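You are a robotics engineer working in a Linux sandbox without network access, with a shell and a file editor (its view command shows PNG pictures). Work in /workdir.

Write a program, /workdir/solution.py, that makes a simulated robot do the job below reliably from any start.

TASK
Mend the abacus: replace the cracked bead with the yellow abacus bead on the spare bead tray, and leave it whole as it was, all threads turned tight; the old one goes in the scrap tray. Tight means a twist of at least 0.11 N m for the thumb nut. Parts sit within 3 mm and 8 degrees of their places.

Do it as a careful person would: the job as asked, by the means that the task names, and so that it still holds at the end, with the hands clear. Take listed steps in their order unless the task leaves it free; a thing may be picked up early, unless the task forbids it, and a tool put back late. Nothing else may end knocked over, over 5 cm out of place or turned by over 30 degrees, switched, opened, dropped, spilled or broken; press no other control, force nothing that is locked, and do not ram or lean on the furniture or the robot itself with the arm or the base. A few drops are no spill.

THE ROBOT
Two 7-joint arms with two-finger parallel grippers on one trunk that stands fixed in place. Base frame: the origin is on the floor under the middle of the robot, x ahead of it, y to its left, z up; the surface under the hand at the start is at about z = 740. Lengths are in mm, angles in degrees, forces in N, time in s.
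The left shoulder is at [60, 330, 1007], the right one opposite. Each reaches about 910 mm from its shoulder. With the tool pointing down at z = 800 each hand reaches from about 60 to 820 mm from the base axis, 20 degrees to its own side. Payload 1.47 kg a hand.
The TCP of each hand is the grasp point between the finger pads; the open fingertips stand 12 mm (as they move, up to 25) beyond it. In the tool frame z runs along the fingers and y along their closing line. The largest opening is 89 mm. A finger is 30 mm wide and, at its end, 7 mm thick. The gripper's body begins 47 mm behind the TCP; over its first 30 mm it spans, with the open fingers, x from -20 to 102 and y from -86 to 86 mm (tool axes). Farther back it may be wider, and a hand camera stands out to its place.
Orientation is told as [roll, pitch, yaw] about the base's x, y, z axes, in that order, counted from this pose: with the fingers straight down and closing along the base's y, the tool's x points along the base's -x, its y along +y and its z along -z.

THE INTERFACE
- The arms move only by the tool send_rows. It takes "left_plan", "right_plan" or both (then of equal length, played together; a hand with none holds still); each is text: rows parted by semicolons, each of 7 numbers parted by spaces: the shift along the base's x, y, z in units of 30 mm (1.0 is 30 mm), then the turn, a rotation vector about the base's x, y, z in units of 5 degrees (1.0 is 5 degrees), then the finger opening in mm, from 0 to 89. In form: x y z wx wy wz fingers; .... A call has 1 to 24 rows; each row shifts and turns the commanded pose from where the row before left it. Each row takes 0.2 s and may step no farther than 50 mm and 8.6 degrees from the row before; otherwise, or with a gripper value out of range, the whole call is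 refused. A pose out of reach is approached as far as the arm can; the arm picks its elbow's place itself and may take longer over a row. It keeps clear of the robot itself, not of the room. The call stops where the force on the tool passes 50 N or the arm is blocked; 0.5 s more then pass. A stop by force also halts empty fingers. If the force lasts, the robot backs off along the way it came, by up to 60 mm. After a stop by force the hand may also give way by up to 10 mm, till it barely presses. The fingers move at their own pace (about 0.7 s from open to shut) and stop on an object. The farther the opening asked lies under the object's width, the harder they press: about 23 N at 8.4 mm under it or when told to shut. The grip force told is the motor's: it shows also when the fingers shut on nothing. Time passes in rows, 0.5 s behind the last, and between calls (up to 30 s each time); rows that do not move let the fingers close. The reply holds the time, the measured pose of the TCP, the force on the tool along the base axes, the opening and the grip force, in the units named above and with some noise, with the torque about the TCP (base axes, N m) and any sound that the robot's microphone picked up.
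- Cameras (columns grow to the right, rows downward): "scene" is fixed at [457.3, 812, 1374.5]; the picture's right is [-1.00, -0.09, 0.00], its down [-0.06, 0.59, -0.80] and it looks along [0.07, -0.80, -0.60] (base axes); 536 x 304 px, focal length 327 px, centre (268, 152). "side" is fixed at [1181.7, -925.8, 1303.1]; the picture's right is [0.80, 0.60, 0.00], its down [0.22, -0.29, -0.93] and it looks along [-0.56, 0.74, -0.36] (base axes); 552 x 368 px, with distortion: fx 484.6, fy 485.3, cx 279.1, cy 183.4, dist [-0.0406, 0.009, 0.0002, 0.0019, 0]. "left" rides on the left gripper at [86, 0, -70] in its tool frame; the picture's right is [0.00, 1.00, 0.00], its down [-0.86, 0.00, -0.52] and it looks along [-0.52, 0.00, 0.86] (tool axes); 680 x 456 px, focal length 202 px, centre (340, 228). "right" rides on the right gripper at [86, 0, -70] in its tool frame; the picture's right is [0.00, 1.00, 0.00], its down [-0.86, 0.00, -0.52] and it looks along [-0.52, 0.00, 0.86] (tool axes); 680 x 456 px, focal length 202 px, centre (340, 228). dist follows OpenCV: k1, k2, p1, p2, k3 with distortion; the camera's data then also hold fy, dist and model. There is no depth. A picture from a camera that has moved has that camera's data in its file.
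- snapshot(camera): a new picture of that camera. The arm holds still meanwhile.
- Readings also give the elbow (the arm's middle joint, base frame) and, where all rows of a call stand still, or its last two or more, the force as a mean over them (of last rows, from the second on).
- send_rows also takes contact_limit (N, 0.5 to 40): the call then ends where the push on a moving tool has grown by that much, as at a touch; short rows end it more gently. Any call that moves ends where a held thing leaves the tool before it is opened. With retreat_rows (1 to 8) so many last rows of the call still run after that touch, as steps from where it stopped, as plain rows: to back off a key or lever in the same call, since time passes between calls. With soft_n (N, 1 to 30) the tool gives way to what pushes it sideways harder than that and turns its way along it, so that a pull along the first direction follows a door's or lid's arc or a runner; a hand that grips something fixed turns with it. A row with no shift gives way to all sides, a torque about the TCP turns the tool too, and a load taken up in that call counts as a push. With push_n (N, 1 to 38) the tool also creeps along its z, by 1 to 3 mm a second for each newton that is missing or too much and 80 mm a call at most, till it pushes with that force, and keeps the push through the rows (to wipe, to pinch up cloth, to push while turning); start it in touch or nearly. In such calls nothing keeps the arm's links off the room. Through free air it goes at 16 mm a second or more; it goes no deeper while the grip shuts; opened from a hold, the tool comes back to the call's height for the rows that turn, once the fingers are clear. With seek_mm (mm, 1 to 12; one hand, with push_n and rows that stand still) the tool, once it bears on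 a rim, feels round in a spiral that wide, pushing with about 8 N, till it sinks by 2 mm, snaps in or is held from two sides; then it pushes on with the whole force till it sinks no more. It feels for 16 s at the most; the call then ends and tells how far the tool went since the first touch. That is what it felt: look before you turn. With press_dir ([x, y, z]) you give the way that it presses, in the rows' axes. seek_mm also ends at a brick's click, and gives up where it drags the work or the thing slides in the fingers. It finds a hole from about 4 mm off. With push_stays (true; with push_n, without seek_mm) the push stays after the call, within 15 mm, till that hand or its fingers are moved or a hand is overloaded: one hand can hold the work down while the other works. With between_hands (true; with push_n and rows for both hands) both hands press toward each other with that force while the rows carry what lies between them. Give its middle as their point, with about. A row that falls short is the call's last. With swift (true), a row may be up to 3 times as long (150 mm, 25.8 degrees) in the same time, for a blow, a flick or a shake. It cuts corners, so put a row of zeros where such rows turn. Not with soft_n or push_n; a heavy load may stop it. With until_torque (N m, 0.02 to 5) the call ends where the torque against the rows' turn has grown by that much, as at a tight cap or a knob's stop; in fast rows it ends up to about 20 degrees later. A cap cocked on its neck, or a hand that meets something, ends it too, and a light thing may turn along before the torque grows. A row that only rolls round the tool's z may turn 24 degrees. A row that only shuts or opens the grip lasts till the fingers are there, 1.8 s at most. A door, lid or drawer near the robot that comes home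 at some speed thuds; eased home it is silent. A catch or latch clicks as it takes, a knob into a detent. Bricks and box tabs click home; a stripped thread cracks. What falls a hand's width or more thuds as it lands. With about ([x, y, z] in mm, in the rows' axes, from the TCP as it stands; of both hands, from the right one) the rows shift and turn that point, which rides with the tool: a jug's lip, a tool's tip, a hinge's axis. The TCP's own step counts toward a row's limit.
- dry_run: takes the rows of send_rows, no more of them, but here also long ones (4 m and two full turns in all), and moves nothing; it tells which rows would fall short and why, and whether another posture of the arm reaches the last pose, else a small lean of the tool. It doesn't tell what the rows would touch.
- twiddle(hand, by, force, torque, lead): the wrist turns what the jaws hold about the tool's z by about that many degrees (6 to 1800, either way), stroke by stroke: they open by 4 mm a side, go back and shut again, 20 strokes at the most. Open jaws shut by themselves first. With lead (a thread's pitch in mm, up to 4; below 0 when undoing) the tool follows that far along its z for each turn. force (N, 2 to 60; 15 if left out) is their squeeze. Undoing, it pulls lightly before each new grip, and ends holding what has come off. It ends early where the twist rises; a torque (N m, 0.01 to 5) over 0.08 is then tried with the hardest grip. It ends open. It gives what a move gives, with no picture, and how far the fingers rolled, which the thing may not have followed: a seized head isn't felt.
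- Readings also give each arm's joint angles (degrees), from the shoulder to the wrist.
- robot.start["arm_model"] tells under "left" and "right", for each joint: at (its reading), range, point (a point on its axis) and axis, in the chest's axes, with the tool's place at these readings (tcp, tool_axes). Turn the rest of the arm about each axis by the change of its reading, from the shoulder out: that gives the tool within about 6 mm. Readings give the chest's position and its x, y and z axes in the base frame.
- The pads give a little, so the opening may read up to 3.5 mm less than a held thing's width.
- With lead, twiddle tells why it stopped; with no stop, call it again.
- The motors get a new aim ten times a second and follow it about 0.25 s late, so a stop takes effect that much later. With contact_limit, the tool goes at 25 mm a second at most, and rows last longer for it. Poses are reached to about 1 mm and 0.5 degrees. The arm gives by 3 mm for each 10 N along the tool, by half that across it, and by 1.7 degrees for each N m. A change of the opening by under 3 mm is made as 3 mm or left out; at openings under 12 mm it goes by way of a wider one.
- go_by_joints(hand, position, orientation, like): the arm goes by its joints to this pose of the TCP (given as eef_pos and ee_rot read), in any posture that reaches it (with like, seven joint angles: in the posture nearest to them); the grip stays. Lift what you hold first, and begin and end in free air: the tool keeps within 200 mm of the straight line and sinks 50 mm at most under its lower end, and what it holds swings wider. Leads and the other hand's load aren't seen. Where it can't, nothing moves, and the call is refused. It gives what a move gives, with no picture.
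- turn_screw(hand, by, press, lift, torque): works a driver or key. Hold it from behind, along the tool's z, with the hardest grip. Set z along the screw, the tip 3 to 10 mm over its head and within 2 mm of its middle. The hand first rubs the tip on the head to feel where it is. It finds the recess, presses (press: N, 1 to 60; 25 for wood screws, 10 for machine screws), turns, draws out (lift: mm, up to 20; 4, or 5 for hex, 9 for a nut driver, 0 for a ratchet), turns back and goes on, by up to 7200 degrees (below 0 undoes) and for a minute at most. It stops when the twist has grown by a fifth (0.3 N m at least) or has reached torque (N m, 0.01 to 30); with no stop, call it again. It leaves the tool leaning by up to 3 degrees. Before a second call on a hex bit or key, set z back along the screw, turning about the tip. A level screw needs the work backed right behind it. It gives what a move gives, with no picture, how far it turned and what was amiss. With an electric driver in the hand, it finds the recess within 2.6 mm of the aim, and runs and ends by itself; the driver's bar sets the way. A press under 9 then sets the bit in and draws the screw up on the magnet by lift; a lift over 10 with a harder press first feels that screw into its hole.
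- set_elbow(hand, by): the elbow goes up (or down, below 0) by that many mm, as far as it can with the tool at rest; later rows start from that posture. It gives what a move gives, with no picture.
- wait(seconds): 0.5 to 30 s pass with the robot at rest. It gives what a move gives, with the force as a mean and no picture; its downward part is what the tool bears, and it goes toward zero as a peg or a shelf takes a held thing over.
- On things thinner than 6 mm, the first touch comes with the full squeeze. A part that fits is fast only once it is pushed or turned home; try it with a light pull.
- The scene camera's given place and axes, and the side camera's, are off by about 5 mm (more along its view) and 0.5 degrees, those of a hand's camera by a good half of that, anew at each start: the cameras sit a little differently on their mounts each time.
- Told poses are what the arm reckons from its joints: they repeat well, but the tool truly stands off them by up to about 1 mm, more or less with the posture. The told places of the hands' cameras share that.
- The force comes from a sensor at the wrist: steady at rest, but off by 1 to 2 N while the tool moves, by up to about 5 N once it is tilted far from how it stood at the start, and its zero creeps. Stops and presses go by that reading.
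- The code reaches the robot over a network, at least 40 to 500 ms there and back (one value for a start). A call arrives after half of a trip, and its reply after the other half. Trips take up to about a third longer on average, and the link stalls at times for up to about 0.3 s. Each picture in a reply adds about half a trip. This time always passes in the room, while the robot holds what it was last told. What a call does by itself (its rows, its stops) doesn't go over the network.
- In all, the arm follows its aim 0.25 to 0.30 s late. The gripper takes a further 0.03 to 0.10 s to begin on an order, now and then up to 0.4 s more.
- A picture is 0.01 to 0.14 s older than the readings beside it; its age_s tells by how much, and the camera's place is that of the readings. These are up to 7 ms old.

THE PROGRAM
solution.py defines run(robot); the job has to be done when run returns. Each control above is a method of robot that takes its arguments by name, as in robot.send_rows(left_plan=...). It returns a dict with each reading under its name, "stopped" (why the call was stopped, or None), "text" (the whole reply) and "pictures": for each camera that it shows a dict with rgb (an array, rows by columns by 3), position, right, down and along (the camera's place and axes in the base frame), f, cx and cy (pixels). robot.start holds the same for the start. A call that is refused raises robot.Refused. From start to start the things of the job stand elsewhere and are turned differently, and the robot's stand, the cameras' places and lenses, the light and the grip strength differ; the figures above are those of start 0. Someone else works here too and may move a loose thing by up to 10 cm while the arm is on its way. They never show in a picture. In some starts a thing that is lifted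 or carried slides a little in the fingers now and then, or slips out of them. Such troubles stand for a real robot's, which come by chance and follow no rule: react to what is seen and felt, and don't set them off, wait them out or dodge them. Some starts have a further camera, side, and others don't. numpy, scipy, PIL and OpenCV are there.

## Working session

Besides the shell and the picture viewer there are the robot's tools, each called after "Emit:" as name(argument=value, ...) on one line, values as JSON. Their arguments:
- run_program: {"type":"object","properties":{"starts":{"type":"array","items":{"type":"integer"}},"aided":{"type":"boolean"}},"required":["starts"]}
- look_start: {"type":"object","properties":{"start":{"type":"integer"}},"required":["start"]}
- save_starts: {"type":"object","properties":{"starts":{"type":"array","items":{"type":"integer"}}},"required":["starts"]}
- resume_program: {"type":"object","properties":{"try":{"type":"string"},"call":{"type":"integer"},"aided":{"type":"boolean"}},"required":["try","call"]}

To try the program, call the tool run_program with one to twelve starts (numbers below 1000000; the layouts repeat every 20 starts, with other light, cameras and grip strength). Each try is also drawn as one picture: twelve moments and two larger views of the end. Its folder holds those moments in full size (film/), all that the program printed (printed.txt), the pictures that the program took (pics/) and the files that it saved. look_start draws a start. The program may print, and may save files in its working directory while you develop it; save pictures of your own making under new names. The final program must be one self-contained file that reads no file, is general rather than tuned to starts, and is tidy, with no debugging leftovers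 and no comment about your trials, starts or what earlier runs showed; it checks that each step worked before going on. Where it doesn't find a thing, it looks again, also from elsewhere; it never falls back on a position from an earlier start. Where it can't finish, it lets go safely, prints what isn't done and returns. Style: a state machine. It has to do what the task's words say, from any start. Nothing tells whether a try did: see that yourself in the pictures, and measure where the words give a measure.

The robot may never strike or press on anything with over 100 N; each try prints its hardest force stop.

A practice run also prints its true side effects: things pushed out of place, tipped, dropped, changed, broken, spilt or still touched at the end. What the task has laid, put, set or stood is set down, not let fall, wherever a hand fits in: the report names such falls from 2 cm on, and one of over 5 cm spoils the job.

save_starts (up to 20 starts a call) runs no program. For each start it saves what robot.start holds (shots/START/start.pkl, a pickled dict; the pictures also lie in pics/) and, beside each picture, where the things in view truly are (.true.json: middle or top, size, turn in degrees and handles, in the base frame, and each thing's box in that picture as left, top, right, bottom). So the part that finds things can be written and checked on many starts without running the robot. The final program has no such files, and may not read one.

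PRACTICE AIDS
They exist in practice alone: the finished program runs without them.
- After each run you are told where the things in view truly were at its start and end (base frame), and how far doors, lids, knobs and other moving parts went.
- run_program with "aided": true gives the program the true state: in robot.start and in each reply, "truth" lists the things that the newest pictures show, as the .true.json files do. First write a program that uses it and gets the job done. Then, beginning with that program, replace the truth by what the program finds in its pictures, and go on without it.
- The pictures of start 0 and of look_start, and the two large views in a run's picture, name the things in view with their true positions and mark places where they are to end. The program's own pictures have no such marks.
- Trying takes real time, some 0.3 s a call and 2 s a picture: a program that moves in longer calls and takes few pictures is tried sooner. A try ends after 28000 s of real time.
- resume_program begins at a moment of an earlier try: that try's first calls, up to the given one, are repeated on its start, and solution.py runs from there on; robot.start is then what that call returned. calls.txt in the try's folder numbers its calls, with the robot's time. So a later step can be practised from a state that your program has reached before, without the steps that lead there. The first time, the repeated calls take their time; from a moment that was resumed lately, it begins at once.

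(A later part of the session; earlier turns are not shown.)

```bash
cd /workdir && grep -nE "open\(|truth|imwrite|\.save\(|pickle|np\.load|json" solution.py; grep -nE "^import|^from" solution.py; grep -nE "print\(" solution.py
```

```text
6:from collections import Counter
7:from contextlib import suppress
8:from copy import copy
9:from enum import Enum
10:from functools import cached_property
11:from operator import itemgetter
13:import cv2
14:import numpy as np
15:from scipy.spatial import ConvexHull
16:from scipy.spatial.transform import Rotation
1382:        print(f'{state.name.lower()}: {setback}')
1691:        print('The abacus is mended: the spare bead is on, the nut is tight and the cracked bead is in the scrap tray.')
1719:        print('Not done:', '; '.join(left + ['the nut is not tight'] * (not self.tight)) or 'the last check')
```

```bash
cd /workdir && cp /tmp/final_v13.py /workdir/src/final_v13.keep && cp /tmp/resume323.py solution.py && md5sum solution.py && sed -n 402,410p runs/036_start323/calls.txt | cut -c1-200
```

```text
378823f3073e8997613e2694b5337964  solution.py
402 550.9 s send_rows
403 551.0 s snapshot
404 556.5 s send_rows
405 561.1 s send_rows
406 561.9 s send_rows
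407 562.9 s send_rows
408 563.0 s snapshot
409 564.6 s send_rows
410 566.2 s send_rows
```

Emit:
resume_program(try="036_start323", call=406, aided=false)

```text
start 323: the program ran to its end; ended at 671 s after 56 calls; force stops 0; side effects: none; picture: runs/040_start323/film.png
truly, at the start (base frame, mm): abacus base middle [720.0, 97.0, 830.0], turned -93.0 degrees; blue abacus bead middle [722.0, 147.0, 773.0], turned -93.0 degrees; blue abacus bead middle [722.0, 147.0, 791.0], turned -93.0 degrees; blue abacus bead middle [722.0, 147.0, 809.0], turned -93.0 degrees; blue abacus bead middle [722.0, 147.0, 827.0], turned -93.0 degrees; yellow abacus bead middle [720.0, 97.0, 773.0], turned -93.0 degrees; yellow abacus bead middle [720.0, 97.0, 791.0], turned -93.0 degrees; yellow abacus bead middle [720.0, 97.0, 809.0], turned -93.0 degrees; yellow abacus bead middle [593.0, 382.0, 753.0], turned -66.0 degrees; green abacus bead middle [717.0, 48.0, 773.0], turned -93.0 degrees; green abacus bead middle [717.0, 48.0, 791.0], turned -93.0 degrees; green abacus bead middle [717.0, 48.0, 809.0], turned -93.0 degrees; green abacus bead middle [717.0, 48.0, 827.0], turned -93.0 degrees; abacus beam middle [720.0, 97.0, 860.0], turned -93.0 degrees; red abacus bead middle [722.0, 147.0, 875.0], turned -93.0 degrees; red abacus bead middle [720.0, 97.0, 875.0], turned -93.0 degrees
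truly, at the end (base frame, mm): abacus base middle [684.0, 114.0, 830.0], turned -94.0 degrees; blue abacus bead middle [687.0, 164.0, 773.0], turned -94.0 degrees; blue abacus bead middle [687.0, 164.0, 791.0], turned -94.0 degrees; blue abacus bead middle [687.0, 164.0, 809.0], turned -94.0 degrees; blue abacus bead middle [687.0, 164.0, 827.0], turned -94.0 degrees; yellow abacus bead middle [684.0, 114.0, 773.0], turned -94.0 degrees; yellow abacus bead middle [684.0, 114.0, 791.0], turned -94.0 degrees; yellow abacus bead middle [684.0, 114.0, 809.0], turned -94.0 degrees; yellow abacus bead middle [684.0, 114.0, 827.0], turned -75.0 degrees; green abacus bead middle [681.0, 64.0, 773.0], turned -94.0 degrees; green abacus bead middle [681.0, 64.0, 791.0], turned -94.0 degrees; green abacus bead middle [681.0, 64.0, 809.0], turned -94.0 degrees; green abacus bead middle [681.0, 64.0, 827.0], turned -93.0 degrees; abacus beam middle [684.0, 113.0, 860.0], turned -94.0 degrees; red abacus bead middle [687.0, 164.0, 875.0], turned -94.0 degrees; red abacus bead middle [684.0, 115.0, 875.0], turned -94.0 degrees
[2] shift_abacus: shift_abacus: there is no room for the abacus within reach
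[2] shift_abacus: shift_abacus: there is no room for the abacus within reach
[2] shift_abacus: shift_abacus: there is no room for the abacus within reach
[9] pick_up:top rail pick_up: the left hand met something on its way down
[18] pick_up:top rail pick_up: the left hand met something on its way down
[27] pick_up:top rail pick_up: the left hand met something on its way down
[36] pick_up:top rail pick_up: the left hand met something on its way down
[45] pick_up:top rail pick_up: the left hand met something on its way down
[54] pick_up:top rail pick_up: the left hand met something on its way down
[56] recover: Not done: the thumb nut is not in its place; the top rail is not in its place; the nut is not tight
calls 56 clock 671.1 wall 1435
```

```bash
cd /workdir && cp /tmp/final_v13.py solution.py && md5sum solution.py && cat runs/040_start323/notes.txt | cut -c1-220; ls runs/040_start323 runs/040_start323/pics | head -60
```

```text
1c53ce6bfabbcf6cdfaf014d72dd857e  solution.py
[0 0s] == pick_up:top rail left wall 1192
[2 563s]    refine top rail [610.9  60.5 740. ] -176.9 s0.97
[2 563s]    refine top rail [613.3  16.5 740. ] -176.9 s0.75
[2 563s]    refine top rail [608.2 110.4 740. ] -176.9 s0.75
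[2 563s]    refine top rail [616.  -33.4 740. ] -176.9 s0.66
[2 563s]    refine top rail [605.8 154.1 740. ] -176.9 s0.66
[2 563s]    refine top rail [605.7 154.2 740. ] -176.8 s0.66
[2 563s]    refine top rail [608.2 110.2 740. ] -176.9 s0.76
[2 563s]    refine top rail [602.2 204.  740. ] -176.2 s0.59
[2 563s]    refine top rail [610.9  60.5 740. ] -176.9 s0.97
[2 563s] == shift_abacus: left wall 1194
[2 563s] PRINT shift_abacus: there is no room for the abacus within reach
[2 563s] == recover: left wall 1195
[2 563s] == shift_abacus: left wall 1195
[2 563s] PRINT shift_abacus: there is no room for the abacus within reach
[2 563s] == recover: left wall 1195
[2 563s] == shift_abacus: left wall 1195
[2 563s] PRINT shift_abacus: there is no room for the abacus within reach
[2 563s] == recover: left wall 1195
[2 563s] == pick_up:top rail left wall 1195
[4 566s]    refine top rail [611.4  60.3 740. ] -176.9 s0.98
[4 566s]    refine top rail [614.1  10.2 740. ] -176.9 s0.71
[4 566s]    refine top rail [609. 104. 740.] -176.9 s0.78
[4 566s]    refine top rail [616.4 -33.5 740. ] -177.0 s0.69
[4 566s]    refine top rail [606.  153.9 740. ] -176.7 s0.64
[4 566s]    refine top rail [605.9 153.8 740. ] -176.6 s0.65
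[4 566s]    refine top rail [608.6 110.2 740. ] -176.8 s0.76
[4 566s]    refine top rail [602.  204.1 740. ] -175.9 s0.63
[4 566s]    refine top rail [611.4  60.2 740. ] -176.9 s0.98
[4 566s]    refine top rail [598.7 248.4 740. ] -175.6 s0.46
[4 566s]    refine top rail [611.4  60.3 740. ] -176.9 s0.98
[7 574s]    feel True to [611.4  60.3 826. ] at [612.3  60.3 865.2] F[-0.9  0.2  0.2]
[8 575s]    feel True to [611.4  60.3 826. ] at [613.2  60.2 865. ] F[-0.8  0.   0.2]
[9 576s]    feel True to [611.4  60.3 826. ] at [613.1  60.4 864.7] F[-0.1  0.2  0.2]
[9 576s] PRINT pick_up: the left hand met something on its way down
[9 576s] == recover:top rail left wall 1227
[10 582s]    feel False to [613.1  60.4 962. ] at [612.   60.6 962.3] F[ 0.   0.1 -0.4]
[11 582s] == pick_up:top rail left wall 1235
[13 583s]    refine top rail [611.1  60.3 740. ] -177.0 s0.97
[13 583s]    refine top rail [613.4  16.6 740. ] -177.0 s0.75
[13 583s]    refine top rail [608.5 110.4 740. ] -176.9 s0.77
[13 583s]    refine top rail [616.1 -33.4 740. ] -177.0 s0.73
[13 583s]    refine top rail [606.1 154.  740. ] -176.9 s0.62
[13 583s]    refine top rail [606.1 153.8 740. ] -176.9 s0.62
[13 583s]    refine top rail [608.5 110.6 740. ] -176.9 s0.77
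[13 583s]    refine top rail [602.7 203.8 740. ] -176.3 s0.55
[13 583s]    refine top rail [611.1  60.3 740. ] -177.0 s0.97
[13 583s]    refine top rail [611.1  60.3 740. ] -177.0 s0.97
[16 592s]    feel True to [611.1  60.3 826. ] at [610.9  60.  864.1] F[-1.5  0.2  0.7]
[17 593s]    feel True to [611.1  60.3 826. ] at [611.1  60.1 864. ] F[-1.6 -0.1  0.9]
[18 594s]    feel True to [611.1  60.3 826. ] at [611.6  60.3 863.8] F[-1.4  0.1  0.6]
[18 594s] PRINT pick_up: the left hand met something on its way down
[18 594s] == recover:top rail left wall 1268
[19 599s]    feel False to [611.6  60.3 962. ] at [611.   60.  963.5] F[-0.2 -0.2 -0.6]
[20 600s] == pick_up:top rail left wall 1277
[22 601s]    refine top rail [611.   60.2 740. ] -177.0 s1.00
[22 601s]    refine top rail [613.3  16.4 740. ] -176.9 s0.72
[22 601s]    refine top rail [608.3 110.  740. ] -177.0 s0.70
[22 601s]    refine top rail [616.  -33.5 740. ] -176.9 s0.72
[22 601s]    refine top rail [606.  153.7 740. ] -177.0 s0.59
[22 601s]    refine top rail [605.9 153.9 740. ] -176.9 s0.60
[22 601s]    refine top rail [608.3 110.4 740. ] -177.0 s0.69
[22 601s]    refine top rail [602.6 204.  740. ] -176.3 s0.55
[22 601s]    refine top rail [611.   60.3 740. ] -177.0 s1.00
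[22 601s]    refine top rail [611.   60.2 740. ] -177.0 s1.00
[25 610s]    feel True to [611.   60.2 826. ] at [610.7  60.  864.6] F[-0.4  0.1  0.4]
[26 611s]    feel True to [611.   60.2 826. ] at [610.8  60.2 864.5] F[-1.   0.3  0.7]
[27 612s]    feel True to [611.   60.2 826. ] at [611.1  60.4 864.2] F[-1.2  0.2  0.2]
[27 612s] PRINT pick_up: the left hand met something on its way down
[27 612s] == recover:top rail left wall 1307
[28 617s]    feel False to [611.1  60.4 962. ] at [610.8  60.2 960.8] F[ 0.1 -0.1 -0.4]
[29 618s] == pick_up:top rail left wall 1316
[31 619s]    refine top rail [611.   60.8 739.9] -176.9 s0.98
[31 619s]    refine top rail [613.4  16.8 740. ] -176.9 s0.72
[31 619s]    refine top rail [608.2 110.6 740. ] -176.8 s0.77
[31 619s]    refine top rail [616.  -33.2 740. ] -177.0 s0.73
[31 619s]    refine top rail [605.5 154.4 740. ] -176.6 s0.64
[31 619s]    refine top rail [605.5 154.6 740. ] -176.6 s0.64
[31 619s]    refine top rail [608.2 110.5 740. ] -176.8 s0.77
[31 619s]    refine top rail [601.4 204.2 740. ] -175.7 s0.61
[31 619s]    refine top rail [611.   60.8 739.9] -176.9 s0.98
[31 619s]    refine top rail [597.7 247.7 740. ] -175.1 s0.45
[31 619s]    refine top rail [611.   60.8 739.9] -176.9 s0.98
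[34 628s]    feel True to [611.   60.8 825.9] at [611.1  60.8 864.5] F[-1.   0.3  0.2]
[35 629s]    feel True to [611.   60.8 825.9] at [611.4  61.  864.4] F[-1.2  0.2  0.9]
[36 630s]    feel True to [611.   60.8 825.9] at [611.3  61.3 864. ] F[-1.   0.   0.6]
[36 630s] PRINT pick_up: the left hand met something on its way down
[36 630s] == recover:top rail left wall 1348
[37 635s]    feel False to [611.3  61.3 962. ] at [610.8  60.8 963.1] F[-0.1 -0.2 -0.4]
[38 636s] == pick_up:top rail left wall 1357
[40 637s]    refine top rail [611.   60.2 739.9] -177.0 s0.97
[40 637s]    refine top rail [613.3  16.3 740. ] -177.0 s0.73
[40 637s]    refine top rail [608.3 110.5 740. ] -176.9 s0.78
[40 637s]    refine top rail [615.9 -33.5 740. ] -177.0 s0.72
[40 637s]    refine top rail [605.9 154.  740. ] -176.9 s0.66
[40 637s]    refine top rail [605.9 154.1 740. ] -176.9 s0.66
[40 637s]    refine top rail [608.3 110.7 740. ] -177.0 s0.78
[40 637s]    refine top rail [603.3 203.8 740. ] -176.9 s0.57
[40 637s]    refine top rail [611.   60.2 739.9] -177.0 s0.97
[40 637s]    refine top rail [611.   60.2 739.9] -177.0 s0.97
[43 646s]    feel True to [611.   60.2 825.9] at [611.3  59.5 864.6] F[-1.2  0.5  0.6]
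[44 647s]    feel True to [611.   60.2 825.9] at [610.8  59.7 863.9] F[-1.3  0.   0.4]
[45 648s]    feel True to [611.   60.2 825.9] at [611.3  59.8 863.8] F[-1.3  0.5  1.4]
[45 648s] PRINT pick_up: the left hand met something on its way down
[45 648s] == recover:top rail left wall 1387
[46 653s]    feel False to [611.3  59.8 962. ] at [610.8  60.1 963.1] F[ 0.  -0.3 -0.2]
[47 654s] == pick_up:top rail left wall 1396
[49 654s]    refine top rail [611.2  60.9 739.9] -176.9 s1.00
[49 654s]    refine top rail [613.6  16.8 740. ] -176.9 s0.69
[49 654s]    refine top rail [608.5 110.9 740. ] -176.9 s0.69
[49 654s]    refine top rail [616.2 -33.1 740. ] -177.0 s0.69
[49 654s]    refine top rail [606.  154.5 740. ] -176.7 s0.58
[49 654s]    refine top rail [605.9 155.  740. ] -176.7 s0.58
[49 654s]    refine top rail [608.5 110.9 740. ] -176.9 s0.70
[49 654s]    refine top rail [601.9 204.8 740. ] -175.8 s0.57
[49 654s]    refine top rail [611.2  60.9 739.9] -176.9 s1.00
[49 654s]    refine top rail [611.2  60.9 739.9] -176.9 s1.00
[52 663s]    feel True to [611.2  60.9 825.9] at [611.5  60.9 865. ] F[-1.   0.2  0.3]
[53 664s]    feel True to [611.2  60.9 825.9] at [611.8  60.8 864.8] F[-0.7  0.1  0.3]
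[54 665s]    feel True to [611.2  60.9 825.9] at [611.1  61.4 864.7] F[-0.9 -0.1  0.2]
[54 665s] PRINT pick_up: the left hand met something on its way down
[54 665s] == recover:top rail left wall 1426
[55 670s]    feel False to [611.1  61.4 962. ] at [611.   61.2 962.4] F[ 0.3 -0.5 -0.3]
[56 671s] == give_up:top rail left wall 1435
[56 671s] == recover:top rail left wall 1435
[56 671s] == recover: left wall 1435
[56 671s] PRINT Not done: the thumb nut is not in its place; the top rail is not in its place; the nut is not tight
runs/040_start323:
calls.txt
film
film.png
log.pkl
notes.txt
pics
printed.txt
solution.py

runs/040_start323/pics:
454_left.json
454_left.png
456_left.json
456_left.png
465_left.json
465_left.png
475_left.json
475_left.png
484_left.json
484_left.png
494_left.json
494_left.png
503_left.json
503_left.png
```

View /workdir/runs/040_start323/film.png

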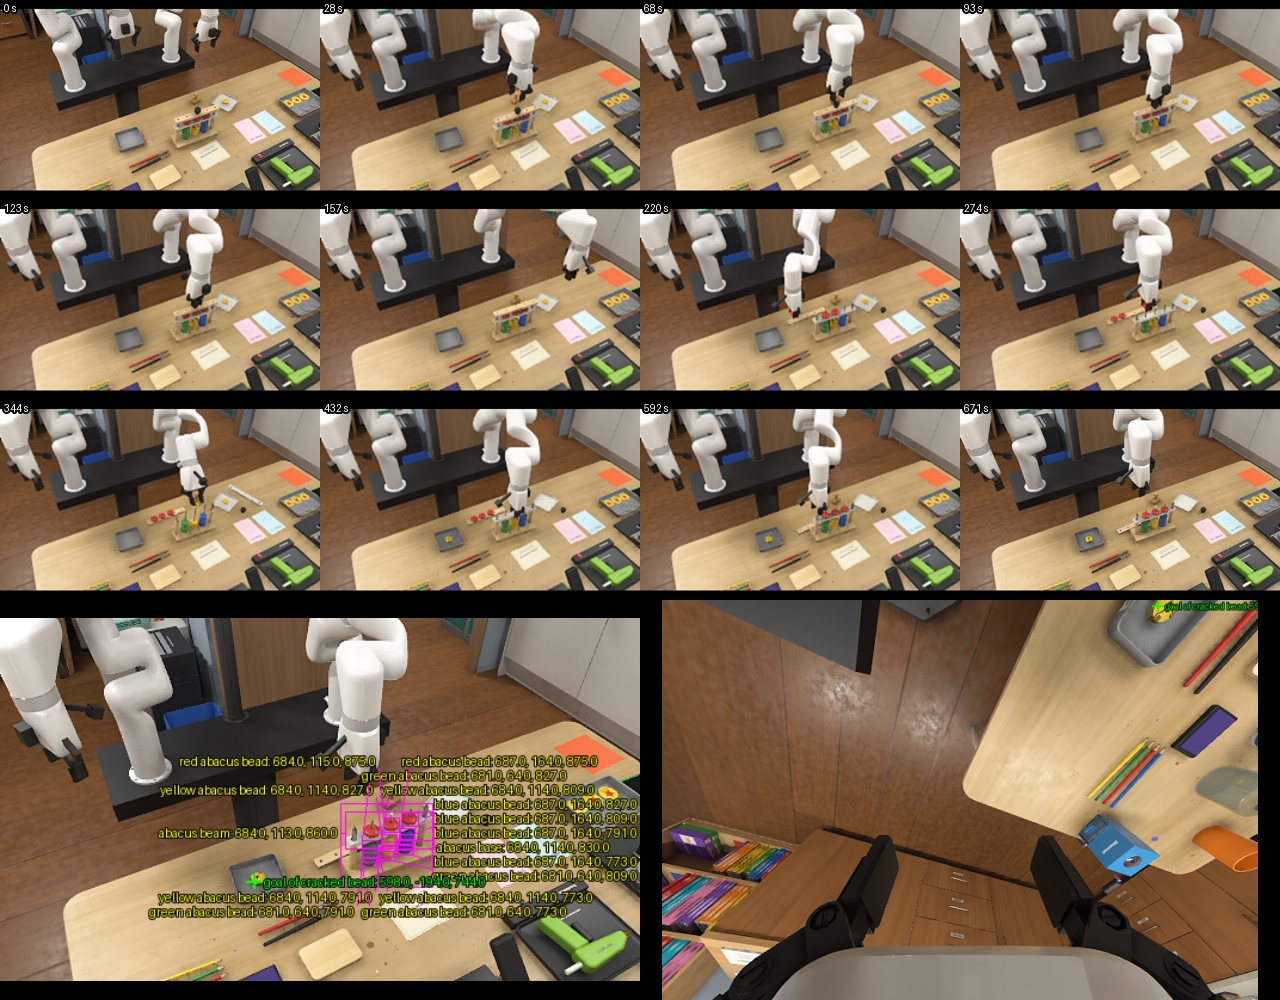

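```bash
cd /workdir && wc -l src/* && sed -n 1,420p solution.py
```

```text
   194 src/a_geom.py
   278 src/b_view.py
   190 src/c_find.py
   150 src/d_parts.py
   254 src/e_arm.py
   191 src/f_bench.py
  2036 src/final_v13.keep
    76 src/g_plan.py
   703 src/h_job.py
    65 src/z_dev.py
  4137 total
"""Mend the abacus: take it apart, swap the cracked bead for the spare one, and put it together again.

Lengths are in mm, angles in degrees, forces in N.  The abacus has its own frame: the origin lies on the
table under the middle rod, y runs along the row of rods towards the blue beads, z points up.
"""
from collections import Counter
from contextlib import suppress
from copy import copy
from enum import Enum
from functools import cached_property
from operator import itemgetter

import cv2
import numpy as np
from scipy.spatial import ConvexHull
from scipy.spatial.transform import Rotation

TABLE = 740.0
UP = np.array([0.0, 0.0, 1.0])


# ---------------------------------------------------------------- geometry

def wrap(angle, period=360.0):
    return (angle + period / 2) % period - period / 2


def turn(rotvec):
    return Rotation.from_rotvec(rotvec, degrees=True).as_matrix()


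def towards(angle):
    return np.array([np.cos(np.radians(angle)), np.sin(np.radians(angle)), 0.0])


def bearing(vector):
    return np.degrees(np.arctan2(vector[1], vector[0]))


def at_height(point, z):
    return np.array([point[0], point[1], z], float)


def apart(a, b):
    """Distance as seen from above."""
    return float(np.hypot(a[0] - b[0], a[1] - b[1]))


class Pose:
    """A rigid placement: origin p and axes R."""

    def __init__(self, p, R=np.eye(3)):
        self.p, self.R = np.array(p, float), R

    @staticmethod
    def upright(p, yaw=0.0):
        return Pose(p, turn([0, 0, yaw]))

    def __call__(self, points):
        return np.asarray(points, float) @ self.R.T + self.p

    def __mul__(self, other):
        return Pose(self(other.p), self.R @ other.R)

    def inverse(self):
        return Pose(-self.p @ self.R, self.R.T)

    def nudged(self, step):
        """Shifted along and turned about its own axes."""
        return self * Pose(step[:3], turn(step[3:]))

    def shifted(self, vector):
        return Pose(self.p + vector, self.R)

    @property
    def yaw(self):
        return bearing(self.R[:, 0])

    @property
    def lean(self):
        return np.degrees(np.arccos(np.clip(self.R[2, 2], -1, 1)))


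# ---------------------------------------------------------------- shapes

class Solid:
    """A convex piece of a model.  Its outline is looked for by its colour, its lines by any contrast."""

    def __init__(self, corners, colour=None, lines=(), coarse=None):
        self.corners, self.colour, self.lines = np.array(corners, float), colour, list(lines)
        hull = ConvexHull(self.corners if coarse is None else coarse)
        self.planes = np.unique(hull.equations.round(5), axis=0)

    def moved(self, pose):
        solid, normals = copy(self), self.planes[:, :3] @ pose.R.T
        solid.corners, solid.lines = pose(self.corners), [pose(line) for line in self.lines]
        solid.planes = np.column_stack([normals, self.planes[:, 3] - normals @ pose.p])
        return solid


def circle(radius, y, z, count=36):
    angle = np.arange(count) * 2 * np.pi / count
    return np.column_stack([radius * np.cos(angle), y + radius * np.sin(angle), np.full(count, z)])


def box_corners(xs, ys, zs):
    return np.array([(x, y, z) for x in xs for y in ys for z in zs], float)


def lathe(profile, y=0.0, z=0.0, colour='any'):
    """A round solid from (radius, height) pairs."""
    fine, coarse = (np.vstack([circle(r, y, z + h, count) for r, h in profile]) for count in (36, 12))
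    return Solid(fine, colour, coarse=coarse)


def block(width, length, foot, top, holes=()):
    """A box with round holes (y, radius) in its top."""
    corners = box_corners((-width / 2, width / 2), (-length / 2, length / 2), (foot, top))
    lines = [corners[[i, i | bit]] for i in range(8) for bit in (1, 2, 4) if not i & bit]
    lines += [circle(radius, y, top, 24)[np.arange(25) % 24] for y, radius in holes]
    return Solid(corners, lines=lines)


ROD_PITCH, POST_Y = 50.0, 94.0
BEAD_HEIGHT, BAR_HEIGHT, NUT_HEIGHT = 18.0, 12.0, 25.0
BASE_TOP, BEAM_SEAT, RAIL_SEAT, ROD_TIP, THREAD_TIP = 24.0, 114.0, 158.0, 169.0, 182.0
BEAD_PROFILE = [(8, 0), (17.9, 5.2), (17.9, 12.8), (8, 18)]


def bead_shape(colour, y=0.0, z=0.0):
    return [lathe(BEAD_PROFILE, y, z, colour)]


def bar_shape(rod_hole, post_hole):
    holes = [(y, rod_hole) for y in (-ROD_PITCH, 0, ROD_PITCH)] + [(y, post_hole) for y in (-POST_Y, POST_Y)]
    return [block(28, 220, 0, BAR_HEIGHT, holes)]


def nut_shape():
    return [lathe([(8.5, 0), (8.5, 13)]), lathe([(13.7, 13), (13.7, NUT_HEIGHT)])]


def toppled(shape, middle, lean):
    """The shape tipped towards +y; it rests on z = 0, with the point of its axis at height middle over the origin."""
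    pose = Pose(np.zeros(3), turn([-lean, 0, 0])) * Pose(-middle * UP)
    lowest = min(pose(solid.corners)[:, 2].min() for solid in shape)
    return [solid.moved(pose.shifted(-lowest * UP)) for solid in shape]


def frame_shape():
    """What is never taken off the abacus."""
    solids = [block(79.4, 219.4, 0, 22.4)]
    for y in (-POST_Y, POST_Y):
        solids.append(lathe([(8.7, BASE_TOP), (8.7, BEAM_SEAT)], y))
        solids.append(lathe([(5.4, BEAM_SEAT), (5.4, RAIL_SEAT)], y))
        solids.append(lathe([(3, RAIL_SEAT), (3, ROD_TIP - 3), (1.6, ROD_TIP - 1)], y))
    for y, colour, count, tip in ((ROD_PITCH, 'blue', 4, ROD_TIP), (0, 'yellow', 3, THREAD_TIP),
                                  (-ROD_PITCH, 'green', 4, ROD_TIP)):
        solids.append(lathe([(2.9, BASE_TOP), (2.9, tip - 2), (1.7, tip)], y))
        for level in range(count):
            solids += bead_shape(colour, y, BASE_TOP + level * BEAD_HEIGHT)
    return solids


def abacus_bounds():
    return [block(84, 224, 0, BASE_TOP + 2), block(40, 224, 0, ROD_TIP + 3), block(32, 32, 0, 198)]


def fingertip(gap):
    """How far the fingertips stand beyond the TCP."""
    return float(np.interp(gap, [0, 28, 36, 45, 50, 60, 89], [24.6, 25.2, 24.9, 23.9, 23.2, 21.4, 12.4]))


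def hand_shape(gap):
    """The fingers, their links and the palm, in the tool frame."""
    tip, half = fingertip(gap), gap / 2
    solids = [Solid(box_corners((-38, 40), (-65, 65), (-150, -50)))]
    for side in (-1, 1):
        solids.append(Solid(np.vstack([box_corners((-16, 16), (half, half + 9), (tip,)),
                                       box_corners((-16, 16), (half, half + 14), (tip - 45,))]) * [1, side, 1]))
        solids.append(Solid(np.vstack([box_corners((-16, 16), (half + 2, half + 22), (tip - 40,)),
                                       box_corners((-16, 16), (half, half + 42), (-55,))]) * [1, side, 1]))
    return solids


def hand_points(gap):
    """Points on those sides of the hand, wrist and forearm that may meet things on the table, in the tool frame."""
    tip, half = fingertip(gap), gap / 2
    rings = [((-15, 0, 15), half + 9, tip), ((-15, 15), half + 14, tip - 20), ((-16, 16), half + 22, -20),
             ((-16, 16), half + 42, -52), ((-38, 0, 38, 102), 30, -50), ((-38, 38), 65, -52), ((-38, 38), 65, -100),
             ((70, 102), 0, -50), ((-48,), 30, -100), ((-50,), 0, -140), ((-50,), 35, -140), ((-55,), 35, -180)]
    rings += [((-75, -40), y, z) for y in (20, 55) for z in (-220, -260)]
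    rings += [((0,), y, z) for y in (35, 90, 150) for z in (-220, -300, -380)]
    return np.vstack([box_corners(xs, (-y, y), (z,)) for xs, y, z in rings])


# ---------------------------------------------------------------- pictures

def ramp(value, low, high):
    return np.clip((value - low) / (high - low), 0, 1)


def sample(image, pixels, outside=0.0):
    flat = np.clip(pixels.reshape(-1, 2), -9, 9999).astype(np.float32)
    count = len(flat)
    flat = np.vstack([flat, np.zeros((-count % 512 or 512 * (not count), 2), np.float32)]).reshape(-1, 512, 2)
    values = cv2.remap(image, flat, None, cv2.INTER_LINEAR, borderMode=cv2.BORDER_CONSTANT, borderValue=outside)
    return values.reshape(-1, *image.shape[2:])[:count].reshape(pixels.shape[:-1] + image.shape[2:])


def hidden_by(planes, eye, points, margin):
    """Which points have this convex solid, grown by margin, between themselves and the eye."""
    start = planes[:, :3] @ eye + planes[:, 3] - np.reshape(margin, (-1, 1))
    slope = (points - eye) @ planes[:, :3].T
    slope[np.abs(slope) < 1e-9] = 1e-9
    cross = -start / slope
    enter = np.where(slope < 0, cross, 0).max(axis=1)
    leave = np.where(slope > 0, cross, 1).min(axis=1)
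    return enter < np.minimum(leave, 1)


WOOD = np.array([190.0, 160.0, 117.0], np.float32)


def balanced(rgb):
    """Scaled so that the table has the same colour in every picture."""
    pixels = rgb[::3, ::3]
    r, g, b = cv2.split(pixels + 1)
    wood = (g > 70) & (r > 1.02 * g) & (r < 1.4 * g) & (g > 1.12 * b) & (g < 1.8 * b)
    return rgb * WOOD / np.median(pixels[wood], axis=0) if wood.mean() > 0.08 else rgb


class View:
    """A picture and its camera.  That of a hand also knows the tool, and how the camera sits on its mount."""

    def __init__(self, picture, mount=np.zeros(6), tool=None, gap=89.0):
        self.rgb = cv2.GaussianBlur(np.asarray(picture['rgb'], np.float32), (0, 0), 0.6)
        if tool is not None:
            self.rgb = balanced(self.rgb)
        self.told = Pose(picture['position'], np.column_stack([picture[k] for k in ('right', 'down', 'along')]))
        self.focal = np.array([picture['f'], picture.get('fy', picture['f'])], float)
        self.centre = np.array([picture['cx'], picture['cy']], float) - 0.5
        self.dist = picture.get('dist')
        self.mount, self.tool, self.gap = mount, tool, gap
        self.colours = {}

    @property
    def camera(self):
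        return self.told.nudged(self.mount)

    @cached_property
    def hand(self):
        return hand_shape(self.gap) if self.tool is not None else []

    def project(self, points, camera=None):
        """Pixels of points; what lies behind the camera lands outside the picture."""
        local = (camera or self.camera).inverse()(points)
        plane = local[..., :2] / np.maximum(local[..., 2:], 1.0)
        seen = (local[..., 2:] > 5) & (np.abs(plane).max(axis=-1, keepdims=True) < 2.5)
        if self.dist is not None:
            k1, k2, p1, p2 = self.dist[:4]
            x, y = plane[..., 0], plane[..., 1]
            r2 = x * x + y * y
            radial = 1 + k1 * r2 + k2 * r2 * r2
            plane = np.stack([x * radial + 2 * p1 * x * y + p2 * (r2 + 2 * x * x),
                              y * radial + p1 * (r2 + 2 * y * y) + 2 * p2 * x * y], axis=-1)
        return np.where(seen, self.centre + self.focal * plane, -999.0)

    def inside(self, pixels, border=1):
        height, width = self.rgb.shape[:2]
        return (pixels.min(axis=-1) > border) & (pixels[..., 0] < width - 1 - border) \
            & (pixels[..., 1] < height - 1 - border)

    def shows(self, points, covers=()):
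        """Which points are in the picture, and behind neither the hand nor the covers."""
        shown = self.inside(self.project(points), 3)
        for solids, placement in list(covers) + ([(self.hand, self.tool)] if self.hand else []):
            local, margin = placement.inverse(), 7.0 if solids is self.hand else 4.0
            for solid in solids:
                shown[shown] = ~hidden_by(solid.planes, local(self.camera.p), local(points[shown]), margin)
        return shown

    def colour(self, name):
        """How much each pixel looks like that colour, from 0 to 1."""
        if name not in self.colours:
            r, g, b = cv2.split(self.rgb + 4)
            top, low = np.maximum(np.maximum(r, g), b), np.minimum(np.minimum(r, g), b)
            self.colours[name] = {
                'red': lambda: ramp(r / np.maximum(g, b), 1.6, 2.2),
                'green': lambda: ramp(g / np.maximum(r, b), 1.08, 1.35),
                'blue': lambda: ramp(b / np.maximum(r, g), 1.1, 1.45),
                'yellow': lambda: ramp(g * g / (r * b), 1.4, 1.8) * ramp(g / r, 0.6, 0.7) * ramp(g / r, 1.1, 1.0),
                'black': lambda: ramp(top, 130, 70) * ramp(top / low, 1.9, 1.5),
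                'pale': lambda: ramp(g / b, 1.25, 1.15) * ramp(top, 50, 80),
                'warm': lambda: ramp(g / b, 1.15, 1.25),
                'grey': lambda: ramp(top / low, 1.4, 1.25),
                'bright': lambda: ramp(g / WOOD[1], 1.1, 1.2),
                'wood': lambda: ramp(np.abs(r / g - 1.16), 0.15, 0.09) * ramp(np.abs(g / b - 1.33), 0.29, 0.23)
                * ramp(g, 50, 70),
            }[name]().astype(np.float32)
        return self.colours[name]


# ---------------------------------------------------------------- fitting models to edges

def along_line(points, pixels, spacing=3.0):
    """Evenly spaced points on a polyline, with its normals in the picture."""
    steps = np.diff(pixels, axis=0)
    lengths = np.linalg.norm(steps, axis=1) + 1e-9
    ends = np.cumsum(lengths)
    count = int(ends[-1] / spacing)
    marks = (np.arange(count) + 0.5) * ends[-1] / max(count, 1)
    i = np.searchsorted(ends, marks)
    share = 1 - (ends[i] - marks) / lengths[i]
    return points[i] + share[:, None] * (points[i + 1] - points[i]), steps[i, ::-1] * [1, -1] / lengths[i, None]


class Edges:
    """The visible edge points of a placed model, and the picture's edges that run beside them."""
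    STEP = 0.5

    def __init__(self, view, shape, pose, span, covers=()):
        self.view = view
        self.points, self.normals, owners = self.outline(shape, pose)
        eye, world = view.camera.p, pose(self.points)
        self.pixels = view.project(world)
        keep = view.inside(self.pixels, 4)
        others = list(covers) + ([(view.hand, view.tool)] if view.hand else [])
        for solids, placement in [(shape, pose)] + others:
            local = placement.inverse()
            for index, solid in enumerate(solids):
                margin = np.where(owners[keep] == index, -0.3, 0.6) if solids is shape else 1.5
                keep[keep] = ~hidden_by(solid.planes, local(eye), local(world[keep]), margin)
        self.points, self.normals, self.pixels = self.points[keep], self.normals[keep], self.pixels[keep]
        self.owners = owners[keep]
        self.offsets = np.arange(-span - 0.5, span + 0.6, self.STEP)
        self.contrast, self.strength = self.profiles(np.array([str(solid.colour) for solid in shape])[self.owners])

    def outline(self, shape, pose):
        found = [(np.zeros((0, 3)), np.zeros((0, 2)), np.zeros(0, int))]
        for index, solid in enumerate(shape):
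            lines = solid.lines
            if solid.colour:
                pixels = self.view.project(pose(solid.corners))
                hull = cv2.convexHull(pixels.astype(np.float32), returnPoints=False).ravel()
                lines = [solid.corners[np.append(hull, hull[0])]] if pixels.min() > -900 else []
            for line in lines:
                if len(line) == 2:
                    line = np.linspace(line[0], line[1], 12)
                pixels = self.view.project(pose(line))
                seen = pixels[:, 0] > -900
                if seen.sum() > 1:
                    points, normals = along_line(line[seen], pixels[seen])
                    found.append((points, normals, np.full(len(points), index)))
        return (np.concatenate(column) for column in zip(*found))

    def profiles(self, colours):
        """The contrast across each edge point, and how much it speaks for the model's edge (0 to 1)."""
        tangents = self.normals[:, ::-1] * [1, -1]
        across = lambda offsets: self.pixels[:, None] + offsets[:, None] * self.normals[:, None]
        slope = sum(sample(self.view.rgb, across(self.offsets + 0.5) + side * tangents[:, None])
                    - sample(self.view.rgb, across(self.offsets - 0.5) + side * tangents[:, None])
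                    for side in (-1, 0, 1)) / 3
        contrast = np.linalg.norm(slope, axis=-1) * self.view.inside(across(self.offsets), 2)
        strength = contrast ** 2 / (contrast ** 2 + 8.0 ** 2)
        for name in set(colours) - {'any', 'None'}:
            mine, image = colours == name, self.view.colour(name)
            drop = sample(image, across(self.offsets - 2)[mine]) - sample(image, across(self.offsets + 2)[mine])
            strength[mine] *= ramp(drop, 0.1, 0.4)
        return contrast, strength

    def moved(self, pose, camera=None):
        """How far the edge points lie off their first places, across the edges, with the model at pose."""
        return ((self.view.project(pose(self.points), camera) - self.pixels) * self.normals).sum(axis=1)

    @cached_property
    def peaks(self):
        """Offsets and strengths of the ridges of contrast."""
        left, mid, right = self.contrast[:, :-2], self.contrast[:, 1:-1], self.contrast[:, 2:]
        ridge = (mid >= left) & (mid > right)
        shift = 0.5 * (right - left) / np.where(ridge, 2 * mid - left - right, 1e9)
        sharp = mid / np.maximum(self.contrast.max(axis=1, keepdims=True), 1e-6)
        return self.offsets[1:-1] + self.STEP * shift, self.strength[:, 1:-1] * ridge * np.sqrt(sharp)

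    def nearest(self, moved, width):
        """The likeliest picture edge for each point: how far off it lies, and its weight."""
        offsets, strength = self.peaks
        miss = offsets - moved[:, None]
        weight = strength / (1 + (miss / width) ** 2) ** 2
        best = np.arange(len(moved)), weight.argmax(axis=1)
        return miss[best], weight[best]

    def agreement(self):
        """For each point, whether the picture has an edge there."""
        miss, weight = self.nearest(np.zeros(len(self.points)), 1.0)
        return (np.abs(miss) < 1.0) & (weight > 0.12)


def capture(views, shape, pose, reach, swing, covers=(), axes=(0, 1, 5)):
    """The best of all poses within reach (mm, along the first axes) and swing (degrees, about the last) of this one."""
    radius = max(np.abs(solid.corners[:, :2]).max() for solid in shape)
    steps = [np.linspace(-reach, reach, 21)] * (len(axes) - 1) + [np.linspace(-swing, swing, 13 if swing else 1)]
    grid = np.stack(np.meshgrid(*steps), -1).reshape(-1, len(axes))
    score = np.zeros(len(grid))
    for view in views:
        scale = view.focal[0] / max(np.linalg.norm(view.camera.p - pose.p) - 150, 90)
        edges = Edges(view, shape, pose, int(min(30, 3 + scale * (reach + radius * np.radians(swing)))), covers)
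        rates = np.array([edges.moved(pose.nudged(np.eye(6)[axis])) for axis in axes])
        offsets, strength = edges.peaks
        if not len(offsets):
            continue
        spread = max(1.5, scale * reach / 10) / Edges.STEP
        ridges = cv2.GaussianBlur(strength.astype(np.float32), (0, 0), spread, sigmaY=1e-3)
        bins = np.rint((grid @ rates - edges.offsets[1]) / Edges.STEP).astype(int)
        score += ridges[np.arange(len(ridges)), np.clip(bins, 0, ridges.shape[1] - 1)].sum(axis=1)
    return pose.nudged(grid[score.argmax()] @ np.eye(6)[list(axes)]) if score.any() else pose


def settle(edge_sets, place, doubt, start=None, widths=(2.0, 1.5, 1.0, 0.7, 0.5, 0.5)):
    """Robust least squares over the edge points.  place(values, view) gives the model's pose and the camera's;
```

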